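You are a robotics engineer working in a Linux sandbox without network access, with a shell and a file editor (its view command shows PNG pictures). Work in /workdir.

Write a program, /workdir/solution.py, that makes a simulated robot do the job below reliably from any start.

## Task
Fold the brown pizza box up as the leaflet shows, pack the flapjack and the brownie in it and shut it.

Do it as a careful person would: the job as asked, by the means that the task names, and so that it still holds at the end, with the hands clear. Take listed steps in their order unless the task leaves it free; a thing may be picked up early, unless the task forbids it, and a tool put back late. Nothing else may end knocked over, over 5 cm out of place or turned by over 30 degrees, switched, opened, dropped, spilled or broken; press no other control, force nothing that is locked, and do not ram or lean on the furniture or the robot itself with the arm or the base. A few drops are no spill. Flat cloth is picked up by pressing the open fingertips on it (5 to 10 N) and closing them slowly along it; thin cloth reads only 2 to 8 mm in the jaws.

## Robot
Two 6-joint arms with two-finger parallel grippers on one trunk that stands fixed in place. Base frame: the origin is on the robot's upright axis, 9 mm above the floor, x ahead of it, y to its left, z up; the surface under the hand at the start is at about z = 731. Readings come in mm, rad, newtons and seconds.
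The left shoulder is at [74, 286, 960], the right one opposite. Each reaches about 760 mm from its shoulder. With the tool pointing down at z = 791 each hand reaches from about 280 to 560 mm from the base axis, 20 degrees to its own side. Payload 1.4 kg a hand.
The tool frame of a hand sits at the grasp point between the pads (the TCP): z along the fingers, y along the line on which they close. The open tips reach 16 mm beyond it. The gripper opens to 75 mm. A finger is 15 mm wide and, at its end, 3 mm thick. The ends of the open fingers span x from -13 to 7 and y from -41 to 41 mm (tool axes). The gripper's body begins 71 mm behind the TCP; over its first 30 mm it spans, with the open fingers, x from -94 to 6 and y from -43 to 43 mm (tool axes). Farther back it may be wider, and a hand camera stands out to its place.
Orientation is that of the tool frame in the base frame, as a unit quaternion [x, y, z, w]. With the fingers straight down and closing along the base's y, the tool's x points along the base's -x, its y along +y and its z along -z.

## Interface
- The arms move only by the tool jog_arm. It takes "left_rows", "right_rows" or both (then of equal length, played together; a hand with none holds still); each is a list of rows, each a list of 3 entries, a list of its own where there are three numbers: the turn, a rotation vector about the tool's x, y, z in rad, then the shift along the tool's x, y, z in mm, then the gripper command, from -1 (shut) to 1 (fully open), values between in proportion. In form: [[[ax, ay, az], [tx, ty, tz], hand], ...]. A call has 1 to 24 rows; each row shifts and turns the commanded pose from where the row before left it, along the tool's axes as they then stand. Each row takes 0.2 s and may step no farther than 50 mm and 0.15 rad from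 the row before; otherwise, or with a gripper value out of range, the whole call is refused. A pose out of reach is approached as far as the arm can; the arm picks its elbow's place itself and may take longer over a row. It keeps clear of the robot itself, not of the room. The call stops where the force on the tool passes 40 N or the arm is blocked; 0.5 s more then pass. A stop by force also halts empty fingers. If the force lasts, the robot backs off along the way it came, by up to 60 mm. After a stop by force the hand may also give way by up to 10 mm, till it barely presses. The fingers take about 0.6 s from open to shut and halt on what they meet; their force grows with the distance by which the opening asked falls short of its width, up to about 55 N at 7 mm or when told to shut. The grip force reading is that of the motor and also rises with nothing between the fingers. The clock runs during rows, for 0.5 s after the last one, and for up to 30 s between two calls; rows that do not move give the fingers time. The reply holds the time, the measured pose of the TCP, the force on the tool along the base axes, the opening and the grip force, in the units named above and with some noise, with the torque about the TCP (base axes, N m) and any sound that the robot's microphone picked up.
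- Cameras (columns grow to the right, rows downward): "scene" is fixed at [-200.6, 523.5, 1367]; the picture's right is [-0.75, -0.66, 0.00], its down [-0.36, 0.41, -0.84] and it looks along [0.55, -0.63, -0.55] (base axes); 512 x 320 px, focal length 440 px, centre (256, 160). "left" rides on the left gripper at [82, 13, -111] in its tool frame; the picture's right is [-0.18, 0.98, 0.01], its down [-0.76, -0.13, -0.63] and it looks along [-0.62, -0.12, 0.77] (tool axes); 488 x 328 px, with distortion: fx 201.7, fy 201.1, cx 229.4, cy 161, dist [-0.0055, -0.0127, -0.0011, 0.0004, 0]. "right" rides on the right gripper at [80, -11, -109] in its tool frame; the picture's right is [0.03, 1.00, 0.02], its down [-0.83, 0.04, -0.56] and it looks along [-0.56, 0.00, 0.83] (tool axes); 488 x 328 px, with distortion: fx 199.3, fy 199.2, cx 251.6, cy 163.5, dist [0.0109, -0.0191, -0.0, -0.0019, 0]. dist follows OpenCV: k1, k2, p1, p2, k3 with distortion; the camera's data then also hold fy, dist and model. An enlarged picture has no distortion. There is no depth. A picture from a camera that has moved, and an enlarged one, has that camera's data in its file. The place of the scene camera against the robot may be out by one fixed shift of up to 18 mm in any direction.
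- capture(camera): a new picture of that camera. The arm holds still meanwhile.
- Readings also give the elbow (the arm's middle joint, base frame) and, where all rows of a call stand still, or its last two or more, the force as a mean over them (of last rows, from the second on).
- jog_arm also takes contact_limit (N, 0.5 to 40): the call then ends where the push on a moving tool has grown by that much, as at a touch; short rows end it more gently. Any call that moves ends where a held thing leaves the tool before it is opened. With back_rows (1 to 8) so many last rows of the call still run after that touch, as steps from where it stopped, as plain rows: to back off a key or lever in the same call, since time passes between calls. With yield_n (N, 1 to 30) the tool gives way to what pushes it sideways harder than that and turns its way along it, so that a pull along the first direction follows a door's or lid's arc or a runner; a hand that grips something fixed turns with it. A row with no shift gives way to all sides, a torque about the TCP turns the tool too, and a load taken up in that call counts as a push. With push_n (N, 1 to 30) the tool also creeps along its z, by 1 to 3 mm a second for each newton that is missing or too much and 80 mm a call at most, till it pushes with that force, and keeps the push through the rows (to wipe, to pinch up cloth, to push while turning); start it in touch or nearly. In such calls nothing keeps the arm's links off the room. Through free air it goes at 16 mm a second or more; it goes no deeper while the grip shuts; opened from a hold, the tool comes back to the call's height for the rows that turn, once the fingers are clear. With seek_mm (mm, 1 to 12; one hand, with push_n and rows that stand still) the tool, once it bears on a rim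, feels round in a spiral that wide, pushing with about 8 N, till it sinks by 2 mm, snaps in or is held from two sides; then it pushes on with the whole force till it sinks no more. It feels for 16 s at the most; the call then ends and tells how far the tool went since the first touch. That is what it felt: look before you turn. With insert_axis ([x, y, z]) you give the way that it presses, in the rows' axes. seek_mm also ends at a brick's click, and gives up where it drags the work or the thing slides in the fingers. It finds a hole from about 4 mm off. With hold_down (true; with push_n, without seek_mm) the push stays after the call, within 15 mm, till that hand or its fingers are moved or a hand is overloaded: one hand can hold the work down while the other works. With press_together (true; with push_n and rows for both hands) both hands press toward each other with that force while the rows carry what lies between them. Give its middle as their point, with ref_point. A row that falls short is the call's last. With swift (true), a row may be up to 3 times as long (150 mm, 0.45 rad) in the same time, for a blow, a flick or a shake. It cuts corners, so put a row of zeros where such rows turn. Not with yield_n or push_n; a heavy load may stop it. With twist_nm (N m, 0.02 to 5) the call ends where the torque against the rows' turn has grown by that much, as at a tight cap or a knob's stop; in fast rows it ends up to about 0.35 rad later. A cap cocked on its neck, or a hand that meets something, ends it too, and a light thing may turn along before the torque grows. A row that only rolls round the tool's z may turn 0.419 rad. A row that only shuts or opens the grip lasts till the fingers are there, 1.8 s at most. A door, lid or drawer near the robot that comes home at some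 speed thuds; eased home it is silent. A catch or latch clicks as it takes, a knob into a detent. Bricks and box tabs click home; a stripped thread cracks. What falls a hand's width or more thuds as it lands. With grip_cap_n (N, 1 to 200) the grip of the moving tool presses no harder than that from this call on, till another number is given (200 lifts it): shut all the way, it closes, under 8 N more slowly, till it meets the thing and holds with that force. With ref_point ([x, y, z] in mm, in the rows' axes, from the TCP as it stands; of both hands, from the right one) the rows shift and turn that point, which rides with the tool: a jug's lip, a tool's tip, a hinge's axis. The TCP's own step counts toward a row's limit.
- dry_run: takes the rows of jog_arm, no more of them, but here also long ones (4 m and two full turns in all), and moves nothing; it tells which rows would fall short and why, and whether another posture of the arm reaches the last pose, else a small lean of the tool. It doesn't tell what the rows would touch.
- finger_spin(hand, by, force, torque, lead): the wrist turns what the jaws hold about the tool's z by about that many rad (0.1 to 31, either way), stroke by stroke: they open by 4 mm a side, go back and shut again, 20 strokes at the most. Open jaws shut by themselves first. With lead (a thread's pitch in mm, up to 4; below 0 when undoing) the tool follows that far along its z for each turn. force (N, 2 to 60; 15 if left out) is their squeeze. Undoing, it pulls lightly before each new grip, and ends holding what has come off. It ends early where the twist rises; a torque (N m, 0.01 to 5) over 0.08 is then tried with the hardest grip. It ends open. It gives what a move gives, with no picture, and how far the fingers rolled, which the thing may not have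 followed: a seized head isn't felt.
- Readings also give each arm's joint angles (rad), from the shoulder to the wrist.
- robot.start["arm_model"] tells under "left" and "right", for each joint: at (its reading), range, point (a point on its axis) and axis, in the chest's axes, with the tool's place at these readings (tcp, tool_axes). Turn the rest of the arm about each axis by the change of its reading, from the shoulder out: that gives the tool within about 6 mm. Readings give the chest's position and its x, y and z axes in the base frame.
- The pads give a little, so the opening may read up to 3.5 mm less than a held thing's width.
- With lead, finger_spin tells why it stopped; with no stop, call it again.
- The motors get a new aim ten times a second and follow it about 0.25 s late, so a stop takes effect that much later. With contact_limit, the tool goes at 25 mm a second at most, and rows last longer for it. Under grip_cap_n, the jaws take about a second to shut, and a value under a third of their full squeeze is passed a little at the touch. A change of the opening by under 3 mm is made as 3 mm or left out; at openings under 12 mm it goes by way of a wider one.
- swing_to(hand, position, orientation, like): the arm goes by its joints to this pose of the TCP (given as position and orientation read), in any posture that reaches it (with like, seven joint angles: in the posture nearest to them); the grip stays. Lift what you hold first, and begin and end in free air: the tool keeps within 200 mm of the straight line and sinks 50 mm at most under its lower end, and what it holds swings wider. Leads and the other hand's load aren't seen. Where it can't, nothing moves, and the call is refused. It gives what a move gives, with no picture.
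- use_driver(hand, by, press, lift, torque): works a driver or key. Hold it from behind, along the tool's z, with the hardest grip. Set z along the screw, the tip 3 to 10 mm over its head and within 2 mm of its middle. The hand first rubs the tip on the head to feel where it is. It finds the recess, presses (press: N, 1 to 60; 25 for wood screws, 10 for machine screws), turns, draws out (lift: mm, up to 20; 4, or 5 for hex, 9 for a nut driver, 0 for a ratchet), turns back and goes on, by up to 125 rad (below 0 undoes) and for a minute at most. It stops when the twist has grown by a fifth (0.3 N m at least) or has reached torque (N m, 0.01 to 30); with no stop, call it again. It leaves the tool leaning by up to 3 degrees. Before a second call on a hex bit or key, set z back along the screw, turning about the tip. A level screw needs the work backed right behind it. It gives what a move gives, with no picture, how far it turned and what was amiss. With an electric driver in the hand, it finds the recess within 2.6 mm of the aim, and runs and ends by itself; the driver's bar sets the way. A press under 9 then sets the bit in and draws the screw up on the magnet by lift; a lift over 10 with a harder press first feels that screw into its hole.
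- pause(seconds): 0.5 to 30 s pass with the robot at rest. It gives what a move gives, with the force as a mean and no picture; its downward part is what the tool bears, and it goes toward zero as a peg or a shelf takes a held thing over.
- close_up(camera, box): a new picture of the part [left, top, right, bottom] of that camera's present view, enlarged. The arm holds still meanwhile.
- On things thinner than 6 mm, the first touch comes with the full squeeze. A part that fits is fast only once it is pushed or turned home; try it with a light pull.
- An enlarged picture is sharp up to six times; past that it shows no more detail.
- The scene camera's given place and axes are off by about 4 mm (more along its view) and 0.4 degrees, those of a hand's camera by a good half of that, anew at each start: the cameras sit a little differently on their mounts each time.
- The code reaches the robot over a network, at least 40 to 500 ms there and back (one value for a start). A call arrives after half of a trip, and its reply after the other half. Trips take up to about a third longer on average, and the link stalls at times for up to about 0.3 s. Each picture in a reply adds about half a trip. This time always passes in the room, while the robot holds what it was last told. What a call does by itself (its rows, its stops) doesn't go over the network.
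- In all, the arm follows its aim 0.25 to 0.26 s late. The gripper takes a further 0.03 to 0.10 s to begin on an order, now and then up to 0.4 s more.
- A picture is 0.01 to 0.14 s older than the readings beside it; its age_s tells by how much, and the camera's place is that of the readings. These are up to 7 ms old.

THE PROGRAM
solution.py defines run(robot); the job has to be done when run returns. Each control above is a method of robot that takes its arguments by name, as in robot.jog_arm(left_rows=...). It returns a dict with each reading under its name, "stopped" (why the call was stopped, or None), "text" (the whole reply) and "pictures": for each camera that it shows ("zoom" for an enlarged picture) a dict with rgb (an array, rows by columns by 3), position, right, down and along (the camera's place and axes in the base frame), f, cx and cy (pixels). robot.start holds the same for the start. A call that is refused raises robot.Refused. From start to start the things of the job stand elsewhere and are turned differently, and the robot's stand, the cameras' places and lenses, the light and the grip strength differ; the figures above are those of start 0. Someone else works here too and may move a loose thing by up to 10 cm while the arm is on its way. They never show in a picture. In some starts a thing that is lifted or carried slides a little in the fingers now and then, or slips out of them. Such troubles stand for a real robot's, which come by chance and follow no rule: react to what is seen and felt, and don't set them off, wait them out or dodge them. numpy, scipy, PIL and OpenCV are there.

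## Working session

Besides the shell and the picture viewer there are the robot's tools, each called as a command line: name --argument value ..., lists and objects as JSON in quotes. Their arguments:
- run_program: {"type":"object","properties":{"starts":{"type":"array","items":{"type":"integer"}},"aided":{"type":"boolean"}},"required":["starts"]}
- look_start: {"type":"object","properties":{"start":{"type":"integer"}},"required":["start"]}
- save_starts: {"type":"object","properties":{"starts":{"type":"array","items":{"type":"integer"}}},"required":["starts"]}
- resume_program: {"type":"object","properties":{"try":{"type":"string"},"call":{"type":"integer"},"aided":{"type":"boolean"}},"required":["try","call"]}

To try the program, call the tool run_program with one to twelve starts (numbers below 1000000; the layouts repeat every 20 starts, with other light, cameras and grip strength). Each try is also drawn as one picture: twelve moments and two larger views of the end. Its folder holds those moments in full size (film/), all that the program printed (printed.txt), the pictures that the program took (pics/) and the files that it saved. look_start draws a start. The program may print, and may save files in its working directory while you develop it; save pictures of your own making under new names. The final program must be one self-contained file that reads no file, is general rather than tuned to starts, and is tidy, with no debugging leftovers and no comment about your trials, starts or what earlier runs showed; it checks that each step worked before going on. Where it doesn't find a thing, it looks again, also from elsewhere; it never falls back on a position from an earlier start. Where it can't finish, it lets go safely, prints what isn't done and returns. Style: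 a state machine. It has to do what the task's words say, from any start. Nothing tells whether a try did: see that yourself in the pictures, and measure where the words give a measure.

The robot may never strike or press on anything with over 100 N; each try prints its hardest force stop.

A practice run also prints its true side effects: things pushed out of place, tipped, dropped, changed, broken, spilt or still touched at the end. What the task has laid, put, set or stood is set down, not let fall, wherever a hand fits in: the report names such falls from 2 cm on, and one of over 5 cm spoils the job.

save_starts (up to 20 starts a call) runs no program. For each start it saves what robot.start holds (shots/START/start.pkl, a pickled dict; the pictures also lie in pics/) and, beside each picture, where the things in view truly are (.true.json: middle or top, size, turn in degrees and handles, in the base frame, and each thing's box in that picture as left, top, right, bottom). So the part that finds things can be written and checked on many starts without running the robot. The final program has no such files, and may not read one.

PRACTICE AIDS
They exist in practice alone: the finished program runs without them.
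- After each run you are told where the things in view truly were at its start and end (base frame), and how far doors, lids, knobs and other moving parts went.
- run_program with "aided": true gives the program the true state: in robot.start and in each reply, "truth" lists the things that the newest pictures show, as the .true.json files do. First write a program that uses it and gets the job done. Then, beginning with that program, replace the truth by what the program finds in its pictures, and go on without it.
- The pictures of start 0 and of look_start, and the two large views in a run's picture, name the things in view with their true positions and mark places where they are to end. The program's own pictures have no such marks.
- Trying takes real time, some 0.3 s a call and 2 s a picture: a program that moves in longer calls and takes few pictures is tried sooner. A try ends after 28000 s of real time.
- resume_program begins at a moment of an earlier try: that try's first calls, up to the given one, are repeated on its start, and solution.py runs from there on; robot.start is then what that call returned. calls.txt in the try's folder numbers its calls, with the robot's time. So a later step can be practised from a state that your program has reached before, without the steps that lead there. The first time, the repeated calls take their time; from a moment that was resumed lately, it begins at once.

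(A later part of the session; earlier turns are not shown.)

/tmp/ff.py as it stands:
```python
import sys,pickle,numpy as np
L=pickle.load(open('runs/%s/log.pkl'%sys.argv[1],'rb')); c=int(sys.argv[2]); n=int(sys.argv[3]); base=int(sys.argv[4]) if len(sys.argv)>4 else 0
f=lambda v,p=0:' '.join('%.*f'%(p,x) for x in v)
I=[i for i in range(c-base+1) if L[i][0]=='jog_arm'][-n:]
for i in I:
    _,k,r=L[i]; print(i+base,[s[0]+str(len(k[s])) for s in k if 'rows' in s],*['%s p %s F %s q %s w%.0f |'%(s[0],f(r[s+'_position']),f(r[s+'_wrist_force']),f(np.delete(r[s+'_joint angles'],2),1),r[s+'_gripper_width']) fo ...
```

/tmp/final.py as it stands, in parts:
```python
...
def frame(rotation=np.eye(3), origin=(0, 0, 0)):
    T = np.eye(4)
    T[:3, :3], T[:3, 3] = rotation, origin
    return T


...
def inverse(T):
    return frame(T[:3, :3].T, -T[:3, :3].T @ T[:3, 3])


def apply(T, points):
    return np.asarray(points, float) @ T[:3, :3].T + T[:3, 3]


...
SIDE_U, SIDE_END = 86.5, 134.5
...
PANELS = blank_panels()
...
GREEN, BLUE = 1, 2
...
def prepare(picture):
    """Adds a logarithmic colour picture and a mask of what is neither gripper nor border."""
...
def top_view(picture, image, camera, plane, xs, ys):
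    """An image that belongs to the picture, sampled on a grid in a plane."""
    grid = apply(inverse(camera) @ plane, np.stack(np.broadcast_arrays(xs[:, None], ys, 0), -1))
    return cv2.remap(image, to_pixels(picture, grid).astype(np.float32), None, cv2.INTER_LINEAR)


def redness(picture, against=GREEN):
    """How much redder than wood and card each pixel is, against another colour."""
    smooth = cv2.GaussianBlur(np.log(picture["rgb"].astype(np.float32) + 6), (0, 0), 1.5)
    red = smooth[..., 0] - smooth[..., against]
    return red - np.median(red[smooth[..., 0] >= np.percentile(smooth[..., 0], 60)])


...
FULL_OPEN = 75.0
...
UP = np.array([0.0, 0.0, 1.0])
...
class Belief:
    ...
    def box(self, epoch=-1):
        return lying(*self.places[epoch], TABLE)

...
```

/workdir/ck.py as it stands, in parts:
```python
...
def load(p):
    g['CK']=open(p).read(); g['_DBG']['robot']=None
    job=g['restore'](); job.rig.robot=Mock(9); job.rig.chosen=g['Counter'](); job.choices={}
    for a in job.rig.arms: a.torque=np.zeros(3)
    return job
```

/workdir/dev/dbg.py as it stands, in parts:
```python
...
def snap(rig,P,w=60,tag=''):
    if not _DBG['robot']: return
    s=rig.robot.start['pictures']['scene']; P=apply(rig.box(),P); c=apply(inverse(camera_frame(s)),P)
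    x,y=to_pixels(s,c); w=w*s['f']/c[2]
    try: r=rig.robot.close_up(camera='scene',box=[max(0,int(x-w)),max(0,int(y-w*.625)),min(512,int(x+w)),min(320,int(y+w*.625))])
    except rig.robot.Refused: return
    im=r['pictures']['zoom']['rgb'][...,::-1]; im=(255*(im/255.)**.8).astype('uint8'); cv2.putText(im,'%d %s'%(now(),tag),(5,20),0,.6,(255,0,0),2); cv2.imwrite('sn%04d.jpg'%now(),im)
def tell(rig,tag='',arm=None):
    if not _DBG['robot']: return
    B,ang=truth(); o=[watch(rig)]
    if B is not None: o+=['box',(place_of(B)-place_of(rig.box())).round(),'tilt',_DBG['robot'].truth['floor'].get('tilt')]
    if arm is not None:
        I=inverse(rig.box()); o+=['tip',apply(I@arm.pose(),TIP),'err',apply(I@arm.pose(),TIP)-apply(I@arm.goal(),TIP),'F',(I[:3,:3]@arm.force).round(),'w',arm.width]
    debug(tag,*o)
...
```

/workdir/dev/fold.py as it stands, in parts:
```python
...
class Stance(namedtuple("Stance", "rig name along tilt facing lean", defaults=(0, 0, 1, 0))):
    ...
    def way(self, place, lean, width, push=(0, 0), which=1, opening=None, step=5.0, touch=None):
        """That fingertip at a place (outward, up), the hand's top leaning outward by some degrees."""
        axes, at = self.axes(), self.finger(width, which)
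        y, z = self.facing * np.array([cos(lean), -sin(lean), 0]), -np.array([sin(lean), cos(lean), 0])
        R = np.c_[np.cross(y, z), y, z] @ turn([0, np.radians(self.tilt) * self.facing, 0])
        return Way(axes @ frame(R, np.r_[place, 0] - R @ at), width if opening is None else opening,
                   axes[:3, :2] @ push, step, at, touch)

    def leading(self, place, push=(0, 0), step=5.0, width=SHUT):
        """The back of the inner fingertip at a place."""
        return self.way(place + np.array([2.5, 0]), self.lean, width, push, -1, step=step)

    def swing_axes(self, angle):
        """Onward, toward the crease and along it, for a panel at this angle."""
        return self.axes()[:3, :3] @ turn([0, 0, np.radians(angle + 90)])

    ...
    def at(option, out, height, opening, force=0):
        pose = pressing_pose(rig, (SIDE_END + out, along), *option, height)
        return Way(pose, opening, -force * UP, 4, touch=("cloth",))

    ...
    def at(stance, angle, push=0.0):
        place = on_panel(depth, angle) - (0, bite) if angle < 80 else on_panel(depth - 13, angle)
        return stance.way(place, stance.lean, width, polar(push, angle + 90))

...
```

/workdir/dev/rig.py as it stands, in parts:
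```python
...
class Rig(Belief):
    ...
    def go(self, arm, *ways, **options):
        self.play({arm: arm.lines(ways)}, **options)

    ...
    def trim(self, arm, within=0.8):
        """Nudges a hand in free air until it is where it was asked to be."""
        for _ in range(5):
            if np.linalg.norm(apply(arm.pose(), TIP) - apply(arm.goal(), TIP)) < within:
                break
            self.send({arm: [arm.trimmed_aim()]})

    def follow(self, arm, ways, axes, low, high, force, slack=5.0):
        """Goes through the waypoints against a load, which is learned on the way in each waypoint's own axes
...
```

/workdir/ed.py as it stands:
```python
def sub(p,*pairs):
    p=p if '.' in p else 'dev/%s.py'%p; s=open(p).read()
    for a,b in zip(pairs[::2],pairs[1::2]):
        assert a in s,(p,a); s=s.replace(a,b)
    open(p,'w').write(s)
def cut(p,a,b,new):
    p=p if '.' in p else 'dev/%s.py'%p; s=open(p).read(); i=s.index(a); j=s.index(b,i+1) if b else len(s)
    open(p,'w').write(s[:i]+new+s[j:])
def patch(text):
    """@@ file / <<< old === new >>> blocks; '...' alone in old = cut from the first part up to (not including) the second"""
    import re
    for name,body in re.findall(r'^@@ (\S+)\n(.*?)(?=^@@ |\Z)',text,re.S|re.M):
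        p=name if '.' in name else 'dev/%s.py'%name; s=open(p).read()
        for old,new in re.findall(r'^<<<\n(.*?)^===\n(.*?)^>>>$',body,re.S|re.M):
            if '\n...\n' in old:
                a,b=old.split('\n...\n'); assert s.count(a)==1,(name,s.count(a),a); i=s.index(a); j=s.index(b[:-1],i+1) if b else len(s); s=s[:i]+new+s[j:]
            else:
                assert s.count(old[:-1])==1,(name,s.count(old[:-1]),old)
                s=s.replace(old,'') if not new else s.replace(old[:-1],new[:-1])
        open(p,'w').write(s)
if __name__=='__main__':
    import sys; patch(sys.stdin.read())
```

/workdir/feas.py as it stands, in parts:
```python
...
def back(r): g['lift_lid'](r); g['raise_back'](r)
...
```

```bash
cd /workdir && python3 /tmp/ff.py 074_start105 1456 7 | cut -c1-220; grep -n -B3 -A3 "self.why" dev/rig.py | head -20; ls runs/074_start109/ | grep -E "sn|shut" | tail -12;  ls runs/074_start105/ | grep -E "sn|back" | tail -18; python3 /tmp/ff.py 074_start109 1770 12 | cut -c1-220; cat ck.py
```

```text
1441 ['l5'] l p 363 -3 848 F 5 -6 -2 q 0.8 0.6 1.5 0.8 1.4 -0.7 w50 | r p 394 -403 843 F -7 8 0 q -0.6 0.9 1.3 1.4 0.8 -0.8 w0 |
1443 ['l18'] l p 356 -2 766 F -1 -0 24 q 0.8 0.8 1.7 0.5 1.4 -0.7 w50 | r p 394 -403 843 F -7 8 1 q -0.6 0.9 1.3 1.4 0.8 -0.8 w0 |
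1445 ['r24'] l p 356 -2 766 F -2 0 25 q 0.8 0.8 1.7 0.5 1.4 -0.7 w50 | r p 382 -236 836 F -2 -9 10 q -0.2 0.6 2.0 0.6 0.6 -0.2 w0 |
1447 ['r5'] l p 360 -5 770 F 1 -1 3 q 0.8 0.7 1.7 0.5 1.4 -0.7 w50 | r p 377 -229 822 F -0 -0 -4 q -0.2 0.6 2.0 0.6 0.6 -0.2 w0 |
1448 ['l16'] l p 356 24 859 F -2 -1 -5 q 0.8 0.5 1.6 0.8 1.4 -0.7 w64 | r p 376 -229 823 F 2 0 -5 q -0.2 0.6 2.0 0.6 0.6 -0.2 w0 |
1451 ['r11'] l p 356 23 858 F 0 -1 0 q 0.8 0.5 1.6 0.8 1.4 -0.7 w64 | r p 373 -278 866 F 1 2 -4 q -0.3 0.6 1.9 0.9 0.6 -0.4 w14 |
1455 ['l24'] l p 337 370 1005 F 0 -2 -5 q -0.2 0.1 1.6 1.3 1.6 0.0 w75 | r p 373 -277 866 F 1 -0 0 q -0.3 0.6 1.9 0.9 0.6 -0.4 w14 |
180-        lacks += [max((-5 if name == "cloth" else 6) - block_gap(spheres[:fingers], block),
181-                      14 - block_gap(spheres[fingers:], block))
182-                  for name, block in self.things.items() if name not in (touch or ())]
183:        self.why = lacks  #DEV
184-        return max(0, *lacks)
185-
186-    def rate(self, arm, plan, options):
--
273-        if first and least > 4:
274-            self.park(other)
275-            return self.travel(arm, q, opening)
276:        if least > 10: debug("! travel", arm.side, round(least), max([round(self.cramp(arm_spheres(arm, a + t * (b - a), opening))), i, round(t, 2), np.argmax(self.why).item()] for i, (a, b) in enumerate(zip(best, best[1:])) for t in np.arange(0.05, 1, 0.1).tolist()))  #DEV
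277-        if least > 22:
278-            raise Trouble("the %s hand has no free way" % arm.side)
279-        self.play({arm: arm.sweep(best, opening)}, rest=2)
shut_1789.ck
sn0090.jpg
sn0091.jpg
sn0364.jpg
sn0615.jpg
sn0761.jpg
sn0892.jpg
sn1195.jpg
sn1291.jpg
sn1661.jpg
sn1705.jpg
sn1738.jpg
back_wall_1459.ck
back_wall_1463.ck
back_wall_1467.ck
back_wall_1471.ck
back_wall_1475.ck
back_wall_1479.ck
back_wall_1483.ck
back_wall_1487.ck
back_wall_1491.ck
back_wall_1495.ck
back_wall_1499.ck
sn0084.jpg
sn0113.jpg
sn0428.jpg
sn0656.jpg
sn0816.jpg
sn0979.jpg
sn1401.jpg
1740 ['r3'] l p 378 -3 816 F -6 14 2 q 0.6 0.8 1.3 0.9 1.4 0.5 w0 | r p 355 -152 812 F -7 -9 8 q 0.3 0.5 2.0 0.6 1.3 0.6 w74 |
1742 ['r3'] l p 378 -3 816 F -7 14 1 q 0.6 0.8 1.3 0.9 1.4 0.5 w0 | r p 355 -152 814 F -5 -9 12 q 0.3 0.5 2.0 0.6 1.3 0.6 w74 |
1744 ['l16'] l p 385 47 812 F 8 -7 -1 q 0.5 0.8 1.5 0.8 1.4 0.4 w0 | r p 356 -149 804 F -2 -5 7 q 0.3 0.5 2.0 0.6 1.4 0.6 w74 |
1746 ['r3'] l p 385 47 812 F 7 -6 -2 q 0.5 0.8 1.5 0.8 1.4 0.4 w0 | r p 356 -149 805 F -4 -5 9 q 0.3 0.5 1.9 0.7 1.4 0.6 w74 |
1748 ['r3'] l p 385 47 812 F 7 -6 -1 q 0.5 0.8 1.5 0.8 1.4 0.4 w0 | r p 356 -149 804 F -3 -5 12 q 0.3 0.5 1.9 0.7 1.4 0.6 w74 |
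1750 ['r2'] l p 385 47 812 F 8 -6 -2 q 0.5 0.8 1.5 0.8 1.4 0.4 w0 | r p 356 -149 804 F -4 -6 14 q 0.3 0.5 1.9 0.7 1.4 0.6 w74 |
1752 ['r9'] l p 385 47 812 F 7 -4 -2 q 0.5 0.8 1.5 0.8 1.4 0.4 w0 | r p 356 -155 808 F 6 3 -2 q 0.3 0.5 1.9 0.7 1.4 0.6 w74 |
1754 ['r6'] l p 385 47 812 F 8 -5 -2 q 0.5 0.8 1.5 0.8 1.4 0.4 w0 | r p 355 -159 865 F 0 1 -2 q 0.3 0.4 1.8 0.9 1.4 0.6 w74 |
1756 ['l6'] l p 386 47 865 F -2 -0 -3 q 0.5 0.7 1.4 1.0 1.4 0.4 w0 | r p 355 -159 865 F -1 1 -3 q 0.3 0.4 1.8 0.9 1.4 0.6 w74 |
1759 ['r13'] l p 385 47 865 F -1 -0 -4 q 0.5 0.7 1.4 1.0 1.4 0.4 w0 | r p 336 -372 1003 F 0 0 -3 q -0.3 0.1 1.6 1.3 1.6 -0.0 w74 |
1761 ['l9'] l p 333 -74 901 F 7 -8 1 q 0.9 0.6 1.4 0.8 1.6 0.4 w75 |
1764 ['l10'] l p 323 -107 901 F -5 11 -2 q 1.0 0.8 1.0 1.1 1.9 1.0 w75 |
"""load(path) -> job from a checkpoint, with the mock's physics"""
from mock import *
def load(p):
    g['CK']=open(p).read(); g['_DBG']['robot']=None
    job=g['restore'](); job.rig.robot=Mock(9); job.rig.chosen=g['Counter'](); job.choices={}
    for a in job.rig.arms: a.torque=np.zeros(3)
    return job
```

```bash
cd /workdir && python3 - <<'E'
import cv2,glob,numpy as np
def rd(p,w=640,h=400): return cv2.resize(cv2.imread(p),(w,h))
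d='runs/074_start109/'; p9=sorted(glob.glob(d+'pics/*.png'),key=lambda s:int(s.split('/')[-1].split('_')[0]))
p5=sorted(glob.glob('runs/074_start105/pics/*.png'),key=lambda s:int(s.split('/')[-1].split('_')[0]))
print(p9[-5:],p5[-5:],len(p9))
ims=[rd(d+'sn1705.jpg'),rd(d+'sn1738.jpg'),rd(p9[-1]),rd(p9[-2]),rd(p5[-1]),rd(p5[-2])]
cv2.imwrite('/tmp/v.png',np.vstack([np.hstack(ims[i:i+2]) for i in (0,2,4)]))
E
```

```text
['runs/074_start109/pics/1731_left.png', 'runs/074_start109/pics/1772_zoom.png', 'runs/074_start109/pics/1805_zoom.png', 'runs/074_start109/pics/1829_left.png', 'runs/074_start109/pics/1832_left.png'] ['runs/074_start105/pics/1470_zoom.png', 'runs/074_start105/pics/1473_right.png', 'runs/074_start105/pics/1500_left.png', 'runs/074_start105/pics/1503_left.png', 'runs/074_start105/pics/1506_right.png'] 164
```

View /tmp/v.png

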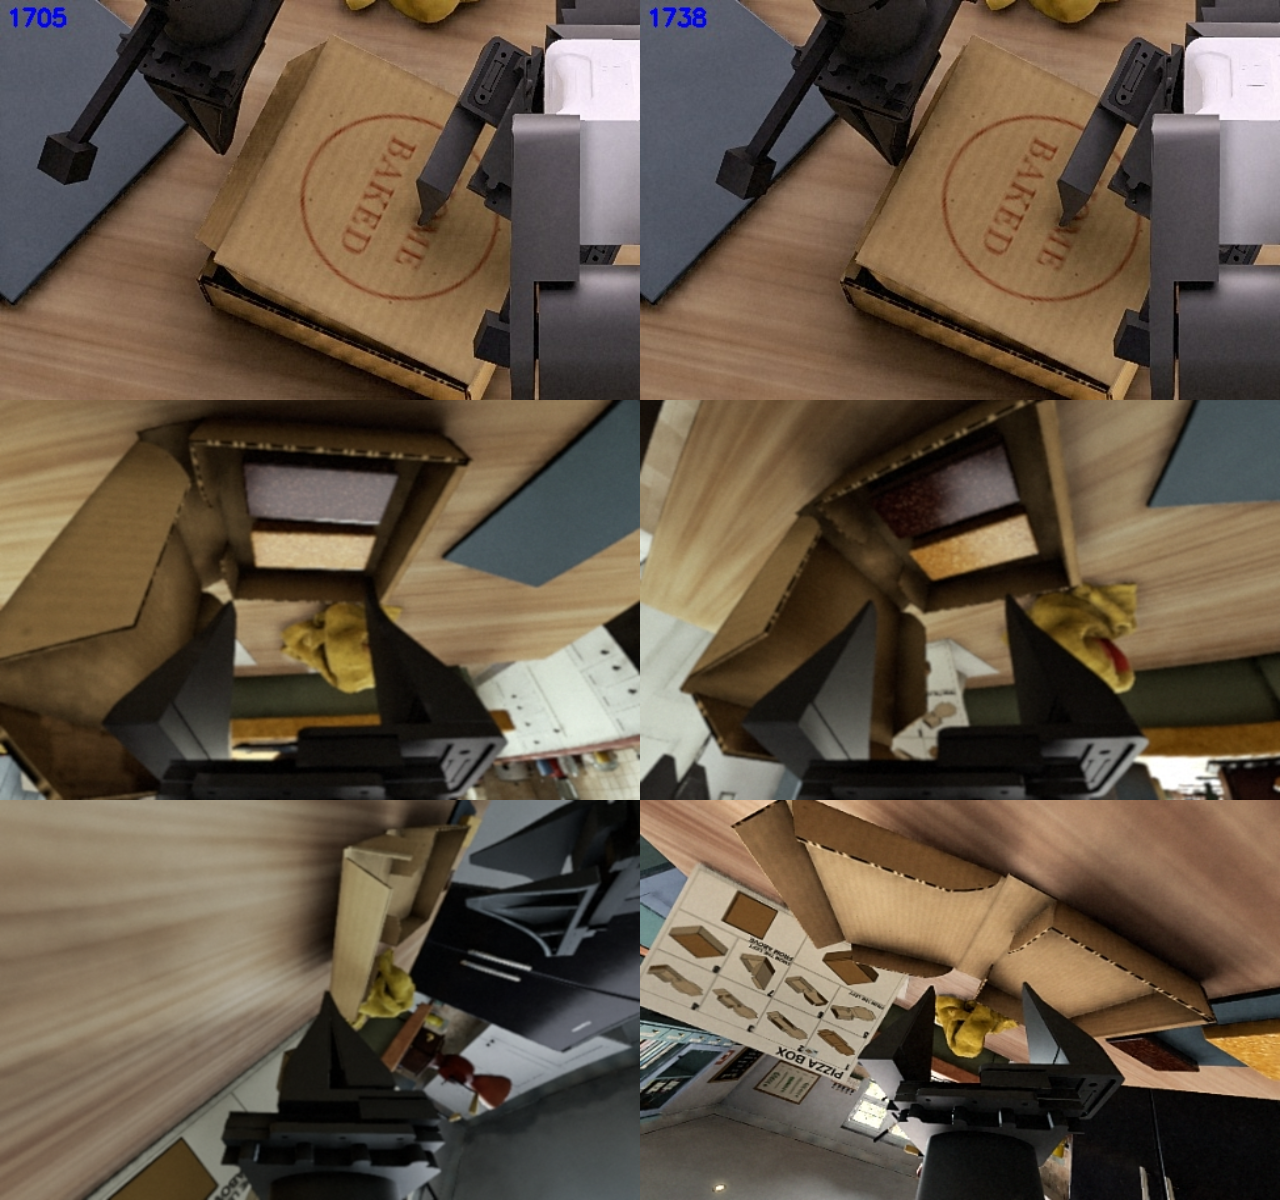

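```bash
cd /workdir && for s in 100 101 102 103 104 106 108 109 110 111; do echo -n "$s: "; grep -E "^\[[0-9]+\] (pushed|pressed|short|eased)" runs/074_start$s/debug.txt | sed -E 's/nan //g; s/^\[[0-9]+\] //; s/tip \[[^]]*\] //; s/ w [0-9.]+//; s/F \[[^]]*\]//' | tr '\n' ' ' | tr -s ' '; echo; done; for s in 100 101 102 103 104 105 106 107 108 109 110 111; do echo -n "$s: "; grep -E "== " runs/074_start$s/debug.txt | awk '{n[$3]=$4; if(!($3 in o)){o[$3]=++k; nm[k]=$3}} END{for(i=1;i<=k;i++) printf "%s %s, ", nm[i], n[nm[i]]}'; tail -1 runs/074_start$s/debug.txt; done; grep -v "look \|follow\|choose" runs/074_start107/debug.txt | sed -n 22,70p | cut -c1-150
```

```text
100: eased err [-2.9 0.7 3.7] pushed err [-0.3 -0.4 -3.2] pressed err [-2.9 -0.4 7.1] short -1.1 
101: eased err [-2.1 0.6 5.6] pushed err [ 0.9 -2. -2.9] pressed err [-1.8 -1.8 9.6] short -1.3 
102: eased err [-1.1 2.6 4. ] pushed err [ 0.2 -0.2 -2.2] pressed err [-1.5 1.3 6.2] short -1.3 
103: eased err [1.1 3.1 4.6] pushed err [-0.6 1.5 -0.1] pressed err [ 1. -1.8 7.5] short -0.8 
104: eased err [-1.2 4.5 4.3] pushed err [ 1.7 -1.6 1.7] pressed err [-0.8 3.5 7.2] short -0.6 
106: eased err [0.6 3.9 6.1] pushed err [-0.2 -1. -0.6] pressed err [-0.1 3.3 4.8] short -1.1 
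108: eased err [ 0.5 -0.6 4.1] pushed err [ 0.8 1.8 -2.9] pressed err [0.7 0.2 2.4] short -1.6 
109: eased err [1.1 1.9 2.4] pushed err [-0.2 4.3 0.6] pressed err [ 0. -3.7 10.9] short 4.2 
110: eased err [-0.8 1.9 4. ] pushed err [ 0.3 -0.1 -1.6] pressed err [-1. 1.5 6.4] short -0.4 
111: eased err [1.8 1.3 3.4] pushed err [-0.2 -0.7 -2.6] pressed err [1.9 0.8 7.4] short -1.4 
100: survey 1, free 1, sides 7, ears 7, front_wall 4, inner_wall 4, lid_edges 13, back_wall 3, pack 3, shut 2, [1733] end t=2689 wall=3648 cpu=197
101: survey 1, free 1, sides 5, ears 6, front_wall 4, inner_wall 5, lid_edges 7, back_wall 3, pack 3, shut 2, [1480] end t=2105 wall=2756 cpu=130
102: survey 1, free 1, sides 9, ears 7, front_wall 5, inner_wall 3, lid_edges 11, back_wall 3, pack 3, shut 2, [1807] end t=2647 wall=3382 cpu=234
103: survey 1, free 1, sides 7, ears 6, front_wall 4, inner_wall 5, lid_edges 12, back_wall 3, pack 7, shut 2, [2153] end t=3061 wall=4011 cpu=307
104: survey 1, free 1, sides 7, ears 5, front_wall 4, inner_wall 5, lid_edges 11, back_wall 3, pack 7, shut 2, [1879] end t=3320 wall=4145 cpu=248
105: survey 1, free 2, sides 7, ears 6, front_wall 4, inner_wall 4, lid_edges 10, back_wall 15, [1503] end t=2410 wall=3065 cpu=153
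106: survey 1, free 1, sides 8, ears 6, front_wall 5, inner_wall 4, lid_edges 9, back_wall 3, pack 4, shut 3, [1777] end t=2480 wall=3131 cpu=178
107: survey 1, free 3, sides 6, ears 6, front_wall 2, [814] end t=1256 wall=6512 cpu=46
108: survey 1, free 3, sides 6, ears 6, front_wall 5, inner_wall 3, lid_edges 8, back_wall 3, pack 3, shut 2, [1615] end t=2523 wall=3186 cpu=152
109: survey 1, free 1, sides 6, ears 7, front_wall 4, inner_wall 3, lid_edges 7, back_wall 3, pack 6, shut 15, [1791] end t=2621 wall=3381 cpu=161
110: survey 1, free 1, sides 8, ears 5, front_wall 5, inner_wall 4, lid_edges 9, back_wall 3, pack 5, shut 2, [1795] end t=3170 wall=3934 cpu=196
111: survey 1, free 1, sides 7, ears 7, front_wall 5, inner_wall 5, lid_edges 7, back_wall 3, pack 3, shut 2, [1710] end t=2560 wall=3321 cpu=147
[296] seen [ 333. -184.  -26.] side- 16(nan)
[296] == sides 4 t=530
[296] ! place bend_over [ 333. -184.  -26.] [ 370. -240.   -4.] 1.5 4
[327] seen [ 370. -239.   -3.] side+ 82(nan)
[327] == sides 5 t=572
[372] bent side- nan
[388] seen [ 371. -239.   -2.] side- 82(nan)
[388] == sides 6 t=707
[389] == ears 1 t=707
[424] ear back ear+ nan
[440] seen [ 371. -240.   -2.] side+ 76(nan) back ear+ 86(nan)
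[440] == ears 2 t=780
[473] ear back ear- nan
[489] seen [ 370. -239.   -2.] back ear- 81(nan)
[489] == ears 3 t=848
[522] ear front ear+ nan
[538] seen [ 370. -241.   -2.] front ear+ 74(nan)
[538] == ears 4 t=917
[571] ear front ear- nan
[587] seen [ 370. -240.   -2.] front ear+ 62(nan) front ear- 87(nan)
[587] == ears 5 t=982
[622] ear front ear+ nan
[638] seen [ 370. -240.   -2.] front ear+ 93(nan)
[638] == ears 6 t=1050
[639] == front_wall 1 t=1050
[676] pry inner 0.02 nan/67/8/2 0.09 0.61 0.81 nan/66/1/-5 | nan/58/9/-1 0.38 nan/56/8/3 nan/49/10/3 cap -0.5,-28,0 rest nan
[711] pry inner 0.04 nan/70/9/3 0.08 0.62 0.74 0.79 nan/68/1/-4 | nan/60/9/-1 0.26 nan/55/10/8 nan/52/9/8 cap -6,-28,0 rest nan
[748] pry inner 0.05 nan/69/12/3 0.07 0.54 0.68 0.71 nan/68/0/-4 | nan/61/9/-1 0.31 nan/58/10/10 nan/54/9/9 nan/50/9/9 cap -6.5,-28,0 rest nan
[783] pry inner 0.07 nan/72/10/1 0.16 0.43 0.54 0.70 nan/71/0/-3 | nan/67/8/-1 0.35 nan/63/10/5 nan/58/8/6 cap -4,-31,0 rest nan
[791] seen [ 371. -240.   -2.] inner 0(nan) front ear+ 81(nan) back ear+ 90(nan)
[791] == front_wall 2 t=1231
[814] ! stopped in row 3 (right hand): the held thing left the tool;
[814] end t=1256 wall=6512 cpu=46
```

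View /workdir/runs/074_start107/film.png

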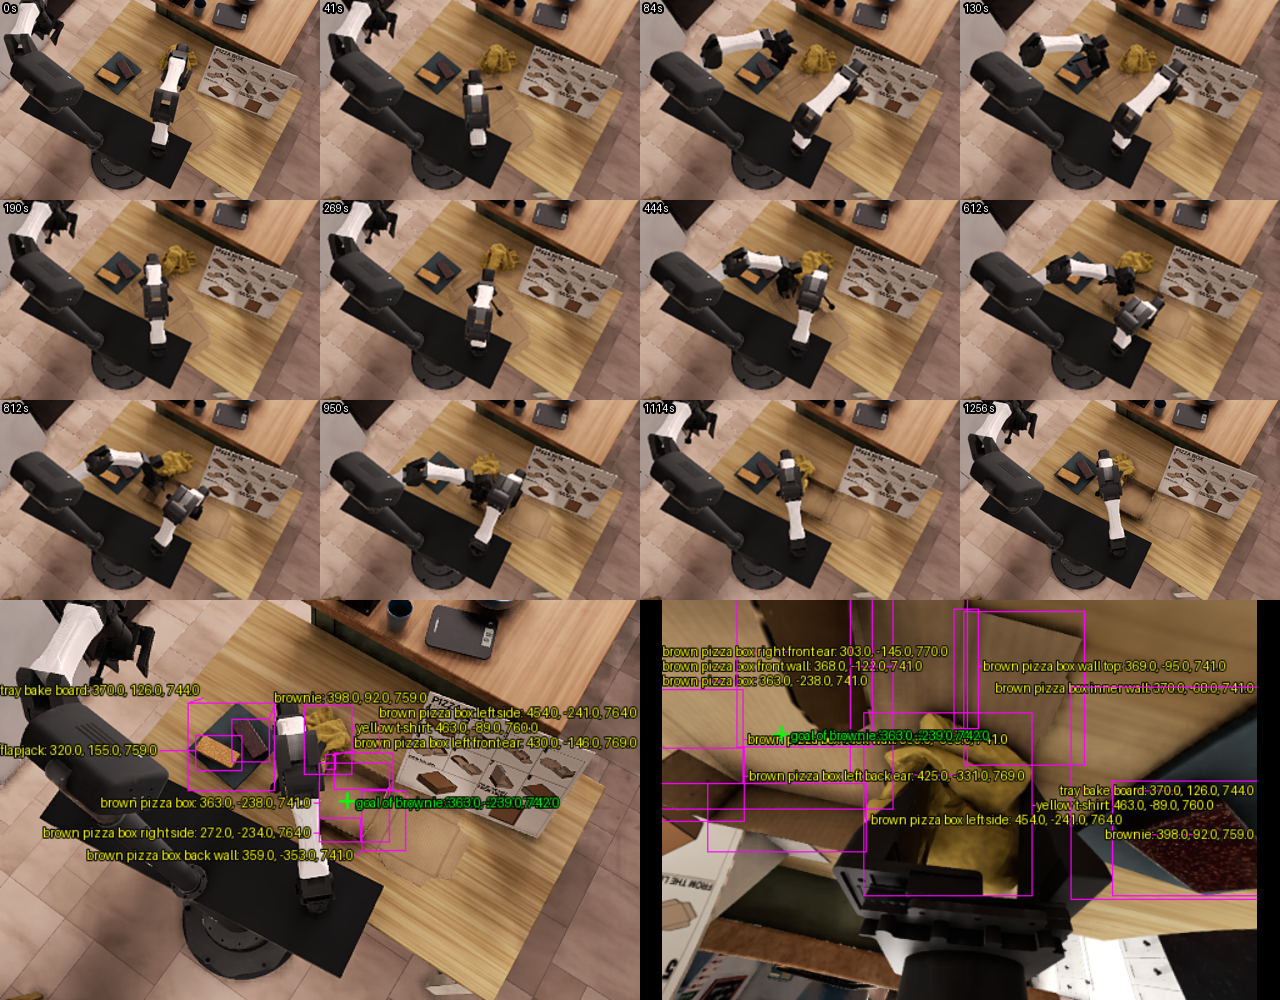

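```bash
cd /workdir && python3 - <<'E'
import cv2,glob,numpy as np
def rd(p,w=488,h=328):
    im=cv2.resize(cv2.imread(p),(w,h)); cv2.putText(im,p.split('/')[-1],(5,20),0,.6,(255,0,0),2); return im
d='runs/074_start107/'; P=sorted(glob.glob(d+'pics/*.png'),key=lambda s:int(s.split('/')[-1].split('_')[0]))
P=[p for p in P if 70<int(p.split('/')[-1].split('_')[0])<345]
print([p.split('/')[-1] for p in P])
E
cat /tmp/thing.py | head; grep -n "cloth\|pulled" runs/072_start87/debug.txt runs/072_start67/debug.txt | cut -c1-170
```

```text
['073_left.png', '079_left.png', '083_left.png', '089_left.png', '095_right.png', '103_left.png', '104_zoom.png', '112_right.png', '134_right.png', '137_right.png', '141_right.png', '144_right.png', '181_right.png', '185_right.png', '188_right.png', '189_zoom.png', '192_right.png', '226_right.png', '231_right.png', '237_right.png', '292_right.png', '298_right.png', '301_right.png', '332_right.png', '337_right.png', '340_right.png']
import sys,pickle,glob; sys.path.insert(0,'/workdir/dev')
from truth import *
L=pickle.load(open(sorted(glob.glob('/workdir/runs/*'+sys.argv[1]))[-1]+'/log.pkl','rb')); was={}
for i,(n,k,r) in enumerate(L):
    for name,t in truth_of(r).items():
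        if name not in PANELS and 'inside' not in name and 'centre' in t:
            c=np.r_[t['centre'],t.get('yaw',0)]
            if name not in was or np.abs(c-was[name]).max()>5: print(i,name,c.round()); was[name]=c
runs/072_start87/debug.txt:44:[139] cloth on 13 [110.] [134.]
runs/072_start87/debug.txt:47:[154] cloth  box [-7.  3.  0.] tilt 0 tip [149.4 132.3   1.8] err [ 3.1 10.2  0.8] F [-1. -1. 10.] w 9.3
runs/072_start87/debug.txt:48:[158] pulled  box [-7.  3.  0.] tilt 0 tip [187.6 122.8   9.3] err [-2.7  0.7  2.2] F [-0.  1.  3.] w 9.2
runs/072_start87/debug.txt:53:[177] cloth on 0 [] []
runs/072_start67/debug.txt:31:[120] cloth on 16 [104.] [134.]
runs/072_start67/debug.txt:34:[135] cloth  box [-9.  3. -0.] tilt 0 tip [148.8 133.4   3.9] err [ 2.4 14.4  2.8] F [-1. -1.  9.] w 11.6
runs/072_start67/debug.txt:35:[147] pulled  box [-8.  3. -0.] tilt 0 tip [176.8 121.6   6.3] err [-13.6   2.6  -0.7] F [ 8. 10.  0.] w 11.3
runs/072_start67/debug.txt:40:[166] cloth on 0 [] []
```

```bash
cd /workdir && cat > /tmp/sheet.py <<'E'
import cv2,glob,numpy as np,sys
def rd(p,w=427,h=287):
    im=cv2.resize(cv2.imread(p),(w,h)); cv2.putText(im,p.split('/')[-1],(5,20),0,.6,(255,0,0),2); return im
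d='/workdir/runs/%s/'%sys.argv[1]
ims=[rd(glob.glob(d+'pics/%03d_*.png'%int(a))[0] if a.isdigit() else d+a) for a in sys.argv[2:]]
ims+=[ims[0]*0]*(-len(ims)%3)
cv2.imwrite('/tmp/v.png',np.vstack([np.hstack(ims[i:i+3]) for i in range(0,len(ims),3)]))
E
python3 /tmp/sheet.py 074_start107 95 112 141 144 188 192 226 292 301
```

```text
(no output)
```

View /tmp/v.png

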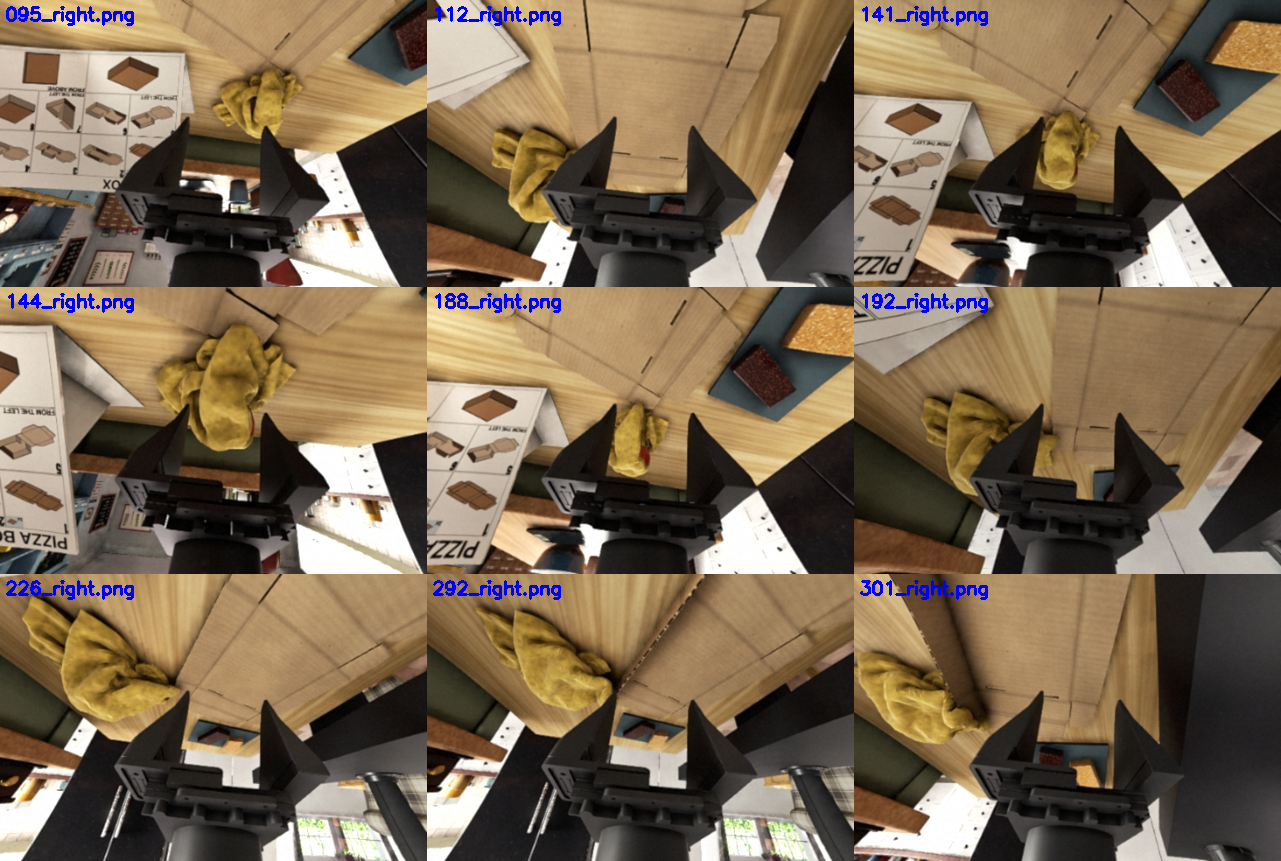

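```bash
cd /workdir && cat > /tmp/cl.py <<'E'
import sys,pickle,glob; sys.path.insert(0,'/workdir/dev')
from look import *
ims=[]
for run in ('074_start107','072_start87','072_start67','074_start105','074_start108'):
    R=[r for f in sorted(glob.glob('runs/%s/rec*.pkl'%run))[:4] for r in pickle.load(open(f,'rb')) if r['kind']=='things' and r['call']>90 and r['call']<400]
    for r in R:
        p=prepare(r['picture']); cam=r['args'][0]
        us,vs=np.arange(60,260,1.0),np.arange(20,220,1.0)
        im=top_view(p,p['rgb'],cam,r['box']@frame(origin=4*UP),us,vs)[...,::-1].copy()
        y=top_view(p,redness(p,BLUE)*p['free'],cam,r['box']@frame(origin=4*UP),us,vs)
        cs,_=cv2.findContours((y>.6).astype('uint8'),0,1); cv2.drawContours(im,cs,-1,(0,0,255),1)
        for n,P in PANELS.items(): cv2.polylines(im,[np.int32(np.array(P[3])[:,::-1]-(20,60))],True,(255,0,0),1)
        im=cv2.resize(im,(300,300)); cv2.putText(im,'%s %d'%(run[-3:],r['call']),(5,290),0,.6,(255,0,0),2); ims.append(im); print(run,r['call'],apply(inverse(r['box']),cam[:3,3]).round())
ims+=[ims[0]*0]*(-len(ims)%4)
cv2.imwrite('/tmp/v.png',np.vstack([np.hstack(ims[i:i+4]) for i in range(0,len(ims),4)]))
E
python3 /tmp/cl.py
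```

```text
074_start107 116 [-33.  51. 286.]
074_start107 158 [-29.  51. 288.]
072_start87 139 [-31.  50. 286.]
072_start87 177 [-31.  50. 288.]
072_start67 120 [-34.  52. 288.]
072_start67 166 [-34.  53. 287.]
074_start105 112 [-37. 106. 286.]
074_start108 139 [-33.  54. 285.]
```

View /tmp/v.png

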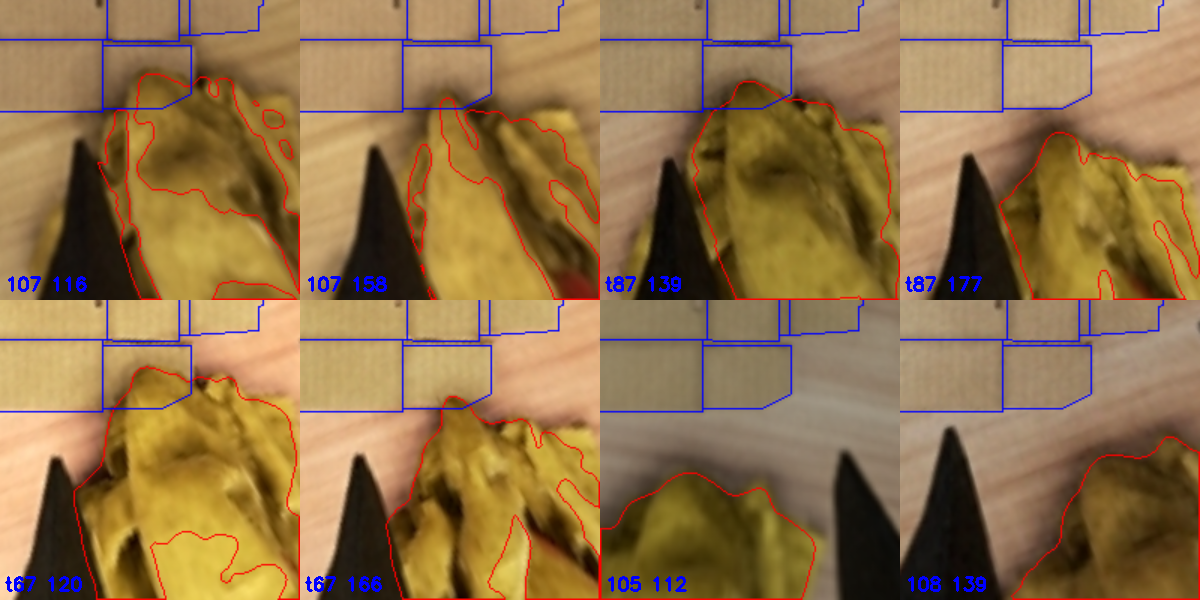

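```bash
cd /workdir && cat >> /tmp/cl.py <<'E'
for run in ('074_start107','072_start87','072_start67','074_start105','074_start108'):
    R=[r for f in sorted(glob.glob('runs/%s/rec*.pkl'%run))[:4] for r in pickle.load(open(f,'rb')) if r['kind']=='things' and r['call']>90 and r['call']<400]
    for r in R:
        p=prepare(r['picture']); cam=r['args'][0]
        us, vs = np.arange(SIDE_END - 2, SIDE_END + 5, 2.0), np.arange(-140, 150, 2.0)
        y=top_view(p,redness(p,BLUE)*p['free'],cam,r['box']@frame(origin=4*UP),us,vs).min(0)
        print(run,r['call'],'max %.2f med %.2f'%(y.max(),np.median(y)),[(t,int((y>t).sum()),float(np.median(vs[y>t])) if (y>t).any() else None) for t in (.2,.3,.4,.5)])
E
python3 /tmp/cl.py | tail -8; sed -n '/^def pull_off_cloth/,/^def pinch_side/p' dev/fold.py | head -5; git -C /workdir status 2>/dev/null | head -1; diff -rq dev old/dev17 | head
```

```text
074_start107 116 max 0.78 med 0.03 [(0.2, 32, 117.0), (0.3, 30, 119.0), (0.4, 28, 121.0), (0.5, 27, 122.0)]
074_start107 158 max 0.66 med 0.03 [(0.2, 26, 123.0), (0.3, 24, 125.0), (0.4, 22, 127.0), (0.5, 20, 129.0)]
072_start87 139 max 0.88 med -0.04 [(0.2, 31, 118.0), (0.3, 29, 120.0), (0.4, 28, 121.0), (0.5, 27, 122.0)]
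072_start87 177 max 0.10 med -0.05 [(0.2, 0, None), (0.3, 0, None), (0.4, 0, None), (0.5, 0, None)]
072_start67 120 max 0.91 med -0.06 [(0.2, 31, 118.0), (0.3, 30, 119.0), (0.4, 29, 120.0), (0.5, 28, 121.0)]
072_start67 166 max 1.02 med -0.06 [(0.2, 18, 125.0), (0.3, 15, 124.0), (0.4, 13, 124.0), (0.5, 11, 124.0)]
074_start105 112 max 0.14 med 0.02 [(0.2, 0, None), (0.3, 0, None), (0.4, 0, None), (0.5, 0, None)]
074_start108 139 max 0.13 med 0.04 [(0.2, 0, None), (0.3, 0, None), (0.4, 0, None), (0.5, 0, None)]
def pull_off_cloth(rig, along):
    """Pinches the cloth just beyond the blank's far edge and draws it off, while the other hand holds the blank."""
    arm = rig.right

    def at(option, out, height, opening, force=0):
```

```bash
cd /workdir && python3 ed.py <<'E'
@@ look
<<<
    """Where along the flat blank's far edge the yellow cloth lies over it, if it does."""
===
    """Where along the flat blank's far edge the yellow cloth lies across it, if it does."""
>>>
<<<
np.arange(SIDE_END - 14, SIDE_END - 6, 2.0), np.arange(-130, 136, 2.0)
===
np.arange(SIDE_END - 2, SIDE_END + 5, 2.0), np.arange(-140, 146, 2.0)
>>>
<<<
frame(origin=6 * UP), us, vs)
===
frame(origin=4 * UP), us, vs)
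>>>
<<<
yellow.min(0) > 0.6]
===
yellow.min(0) > 0.38]
>>>
<<<
len(covered) > 6 else
===
len(covered) > 3 else
>>>
@@ fold
<<<
    rig.go(arm, at(option, 14, 6, 0), at(option, 62, 6, 0))
    rig.trim(arm, 5)
===
    rig.follow(arm, [at(option, out, 6, 0) for out in (14, 38, 56)], [rig.box()[:3, :3]] * 3,
               (0, -2, -1), (11, 2, 1), (1, 0, 0), 7)
>>>
<<<
    rig.go(right, back.way((1, 37), 20, FULL_OPEN, (-1, 0)))
...
    tell(rig, 'pushed', left)  #DEV
===
    rig.go(right, back.way((1, 37), 20, FULL_OPEN, (-1, 0)))
    tell(rig, 'eased', right)  #DEV
    rig.go(left, front.leading((18, 36)))
    front = front._replace(lean=12)
    for higher in (0, 4, 8):
        rig.go(left, front.leading((22, 56)))
        rig.trim(left, 1.5)
        if higher:
            rig.go(right, back.way((1, 37), 20 + higher, FULL_OPEN, (-1, 0)))
        snap(rig, (0, 40, 50), 200)  #DEV
        if rig.follow(left, [front.leading((out, 56)) for out in (8, 0, -6, -11)], [front.swing_axes(90)] * 4,
                      (0, -1, -2), (8, 1, 2), (1, 0, 0), 2.5) > 2:
            break
>>>
E
for s in 100 104 110; do echo $s; grep -v "look \|follow\|reset" runs/074_start$s/debug.txt | grep -B4 -A5 "no room" | cut -c1-170; done; for s in 103 104; do echo $s; grep -v "look \|follow\|reset\|bar " runs/074_start$s/debug.txt | sed -n '/== pack 1 /,/== shut 1/p' | cut -c1-130; done
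```

```text
100
[1265] seen [369. -81.   4.] wing- 100(nan)
[1265] == lid_edges 9 t=1971
[1265] ! place bend_over [369. -81.   4.] None 14.0 31
[1265] ! choose  None 17.0
[1265] ! TROUBLE the hands have no room to work ['lid_edges', '<genexpr>', 'stands', 'work', 'bend_over', 'take_stand', 'choose_both', 'settle']
[1265] == lid_edges 10 t=1971
[1275] seen [371. -80.   3.] 
[1275] ! choose  [('flap', 0, 0, -1, 0)] 0.0
[1308] pry flap 0.54 nan/67/15/1 0.37 0.95 nan/66/0/-4 | nan/58/10/-1 0.51 nan/58/8/4 nan/58/14/3 nan/57/11/2 nan/53/9/2 cap -0.5,-28,0 rest nan
[1316] seen [369. -84.   4.] flap 21(nan)
104
[1154] seen [364. -75.   6.] wing+ 87(nan) wing- 103(nan)
[1154] == lid_edges 5 t=2084
[1154] ! place bend_over [364. -75.   6.] None 14.0 31
[1154] ! choose  None 17.0
[1154] ! TROUBLE the hands have no room to work ['lid_edges', '<genexpr>', 'stands', 'work', 'bend_over', 'take_stand', 'choose_both', 'settle']
[1154] == lid_edges 6 t=2084
[1164] seen [364. -74.   6.] 
[1164] ! choose  [('flap', 0, 0, -1, 0)] 0.0
[1197] pry flap 0.05 nan/69/14/1 0.18 1.05 nan/68/0/-5 | nan/60/8/-1 0.59 nan/59/14/1 nan/59/12/3 nan/58/9/3 nan/45/7/2 cap -0.5,-28,0 rest nan
[1205] seen [364. -76.   5.] flap 14(nan)
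--
[1244] seen [369. -42.   8.] side+ 87(nan)
[1244] == lid_edges 8 t=2262
[1244] ! place bend_over [369. -42.   8.] None 14.0 31
[1244] ! choose  None 17.0
[1244] ! TROUBLE the hands have no room to work ['lid_edges', '<genexpr>', 'stands', 'work', 'bend_over', 'take_stand', 'choose_both', 'settle']
[1244] == lid_edges 9 t=2262
[1254] seen [371. -41.   8.] 
[1254] ! place bend_over [371. -41.   8.] None 14.0 31
[1254] ! choose  None 17.0
[1254] ! TROUBLE the hands have no room to work ['lid_edges', '<genexpr>', 'stands', 'work', 'bend_over', 'take_stand', 'choose_both', 'settle']
[1254] == lid_edges 10 t=2308
[1264] seen [372. -42.   8.] 
[1264] ! choose  (('flap', 25, 0, -1, 12), ((-35, -185), 65, 45, -1)) 2.2
[1295] bent flap nan
[1311] seen [371. -42.   8.] flap 61(nan)
110
[1270] seen [369. -86.   8.] flap 22(nan)
[1270] == lid_edges 7 t=2276
[1270] ! place bend_over [369. -86.   8.] None 14.0 31
[1270] ! choose  None 17.0
[1270] ! TROUBLE the hands have no room to work ['lid_edges', '<genexpr>', 'stands', 'work', 'bend_over', 'take_stand', 'choose_both', 'settle']
[1270] == lid_edges 8 t=2276
[1280] seen [369. -85.   8.] 
[1280] ! place bend_over [369. -85.   8.] None 3.1 31
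[1280] ! choose  (('flap', 25, 0, -1, 12), ((-35, -185), 90, 45, -1)) 6.1
[1313] bent flap nan
103
[1695] == pack 1 t=2554
[1709] ! choose  [(4, 0, 0)] 0.2
[1733] grip  tip [-33.4 197.9  15.4] err [-0.1 -0.2 -0.9] F [-2.  2. -1.] w 50.2
[1757] seen [349. -99.   3.] wing- 87(nan)
[1757] == pack 2 t=2630
[1772] ! choose  [(18, 0, 0)] 1.2
[1798] grip  tip [ 49.1 200.8  13.3] err [-0.9 -0.2 -1. ] F [-2.  0. -2.] w 47.4
[1824] seen [348. -99.   3.] 
[1824] == pack 3 t=2700
[1836] ! choose  [(24, 0, 0)] 1.5
[1852] grip  tip [ 33.4 -19.9   6.2] err [-0.9 -1.5 -1.2] F [-0.  1.  2.] w 47.7
[1878] seen [349. -99.   3.] 
[1878] == pack 4 t=2758
[1890] ! choose  [(18, 0, 0)] 3.2
[1902] grip  tip [33.9 23.3  7.3] err [ 1.2  0.1 -0.6] F [-1.  2.  3.] w 47.7
[1928] seen [348. -99.   3.] 
[1928] == pack 5 t=2815
[1940] ! choose  [(24, 0, 0)] 3.5
[1956] grip  tip [ 32.7 -19.1   6.7] err [-0.4 -0.4 -0.9] F [-0.  1.  3.] w 47.7
[1982] seen [349. -98.   3.] flap 51(nan)
[1982] == pack 6 t=2872
[1994] ! choose  [(12, 0, 0)] 3.5
[2016] grip  tip [33.3 20.2  7.8] err [ 0.2 -0.7 -0.3] F [-7.  9.  1.] w 47.0
[2042] seen [349. -97.   3.] flap 45(nan) wing- 93(nan)
[2042] == pack 7 t=2932
[2055] == shut 1 t=2951
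104
[1410] == pack 1 t=2615
[1426] ! choose  [(0, 0, 0)] 0.0
[1446] grip  tip [-60.6 225.5  15.7] err [-0.2 -0.1 -0.2] F [-3.  1.  2.] w 50.1
[1472] seen [373. -42.   9.] wing- 93(nan)
[1472] == pack 2 t=2716
[1504] ! choose  [(4, 0, 0)] 0.2
[1514] grip  tip [ 28.7 237.6  14.3] err [-0.9  1.5 -0.9] F [-0. -0.  3.] w 45.4
[1534] seen [374. -42.   9.] 
[1534] == pack 3 t=2823
[1548] ! choose  [(8, 0, 0)] 0.5
[1572] grip  tip [ 36.3 -16.3   9.6] err [ 1.5 -2.8  1.3] F [-5.  7.  1.] w 47.6
[1598] seen [374. -42.   9.] 
[1598] == pack 4 t=2909
[1612] ! choose  [(12, 0, 0)] 0.8
[1636] grip  tip [33.7 13.1  6.4] err [-0.9  1.7 -1.5] F [-0.  1.  2.] w 47.3
[1658] seen [374. -42.   9.] 
[1658] == pack 5 t=2992
[1672] ! choose  [(18, 0, 0)] 1.2
[1690] grip  tip [ 36.5 -17.6   7.5] err [ 0.9  0.6 -0.8] F [ 1. -1.  2.] w 48.7
[1714] seen [375. -42.   9.] 
[1714] == pack 6 t=3071
[1728] ! choose  [(24, 0, 0)] 1.5
[1746] grip  tip [31.8 20.2  7.8] err [-0.8  0.1  0.2] F [ 0. -0.  2.] w 47.3
[1772] seen [374. -42.   9.] 
[1772] == pack 7 t=3152
[1787] == shut 1 t=3176
```

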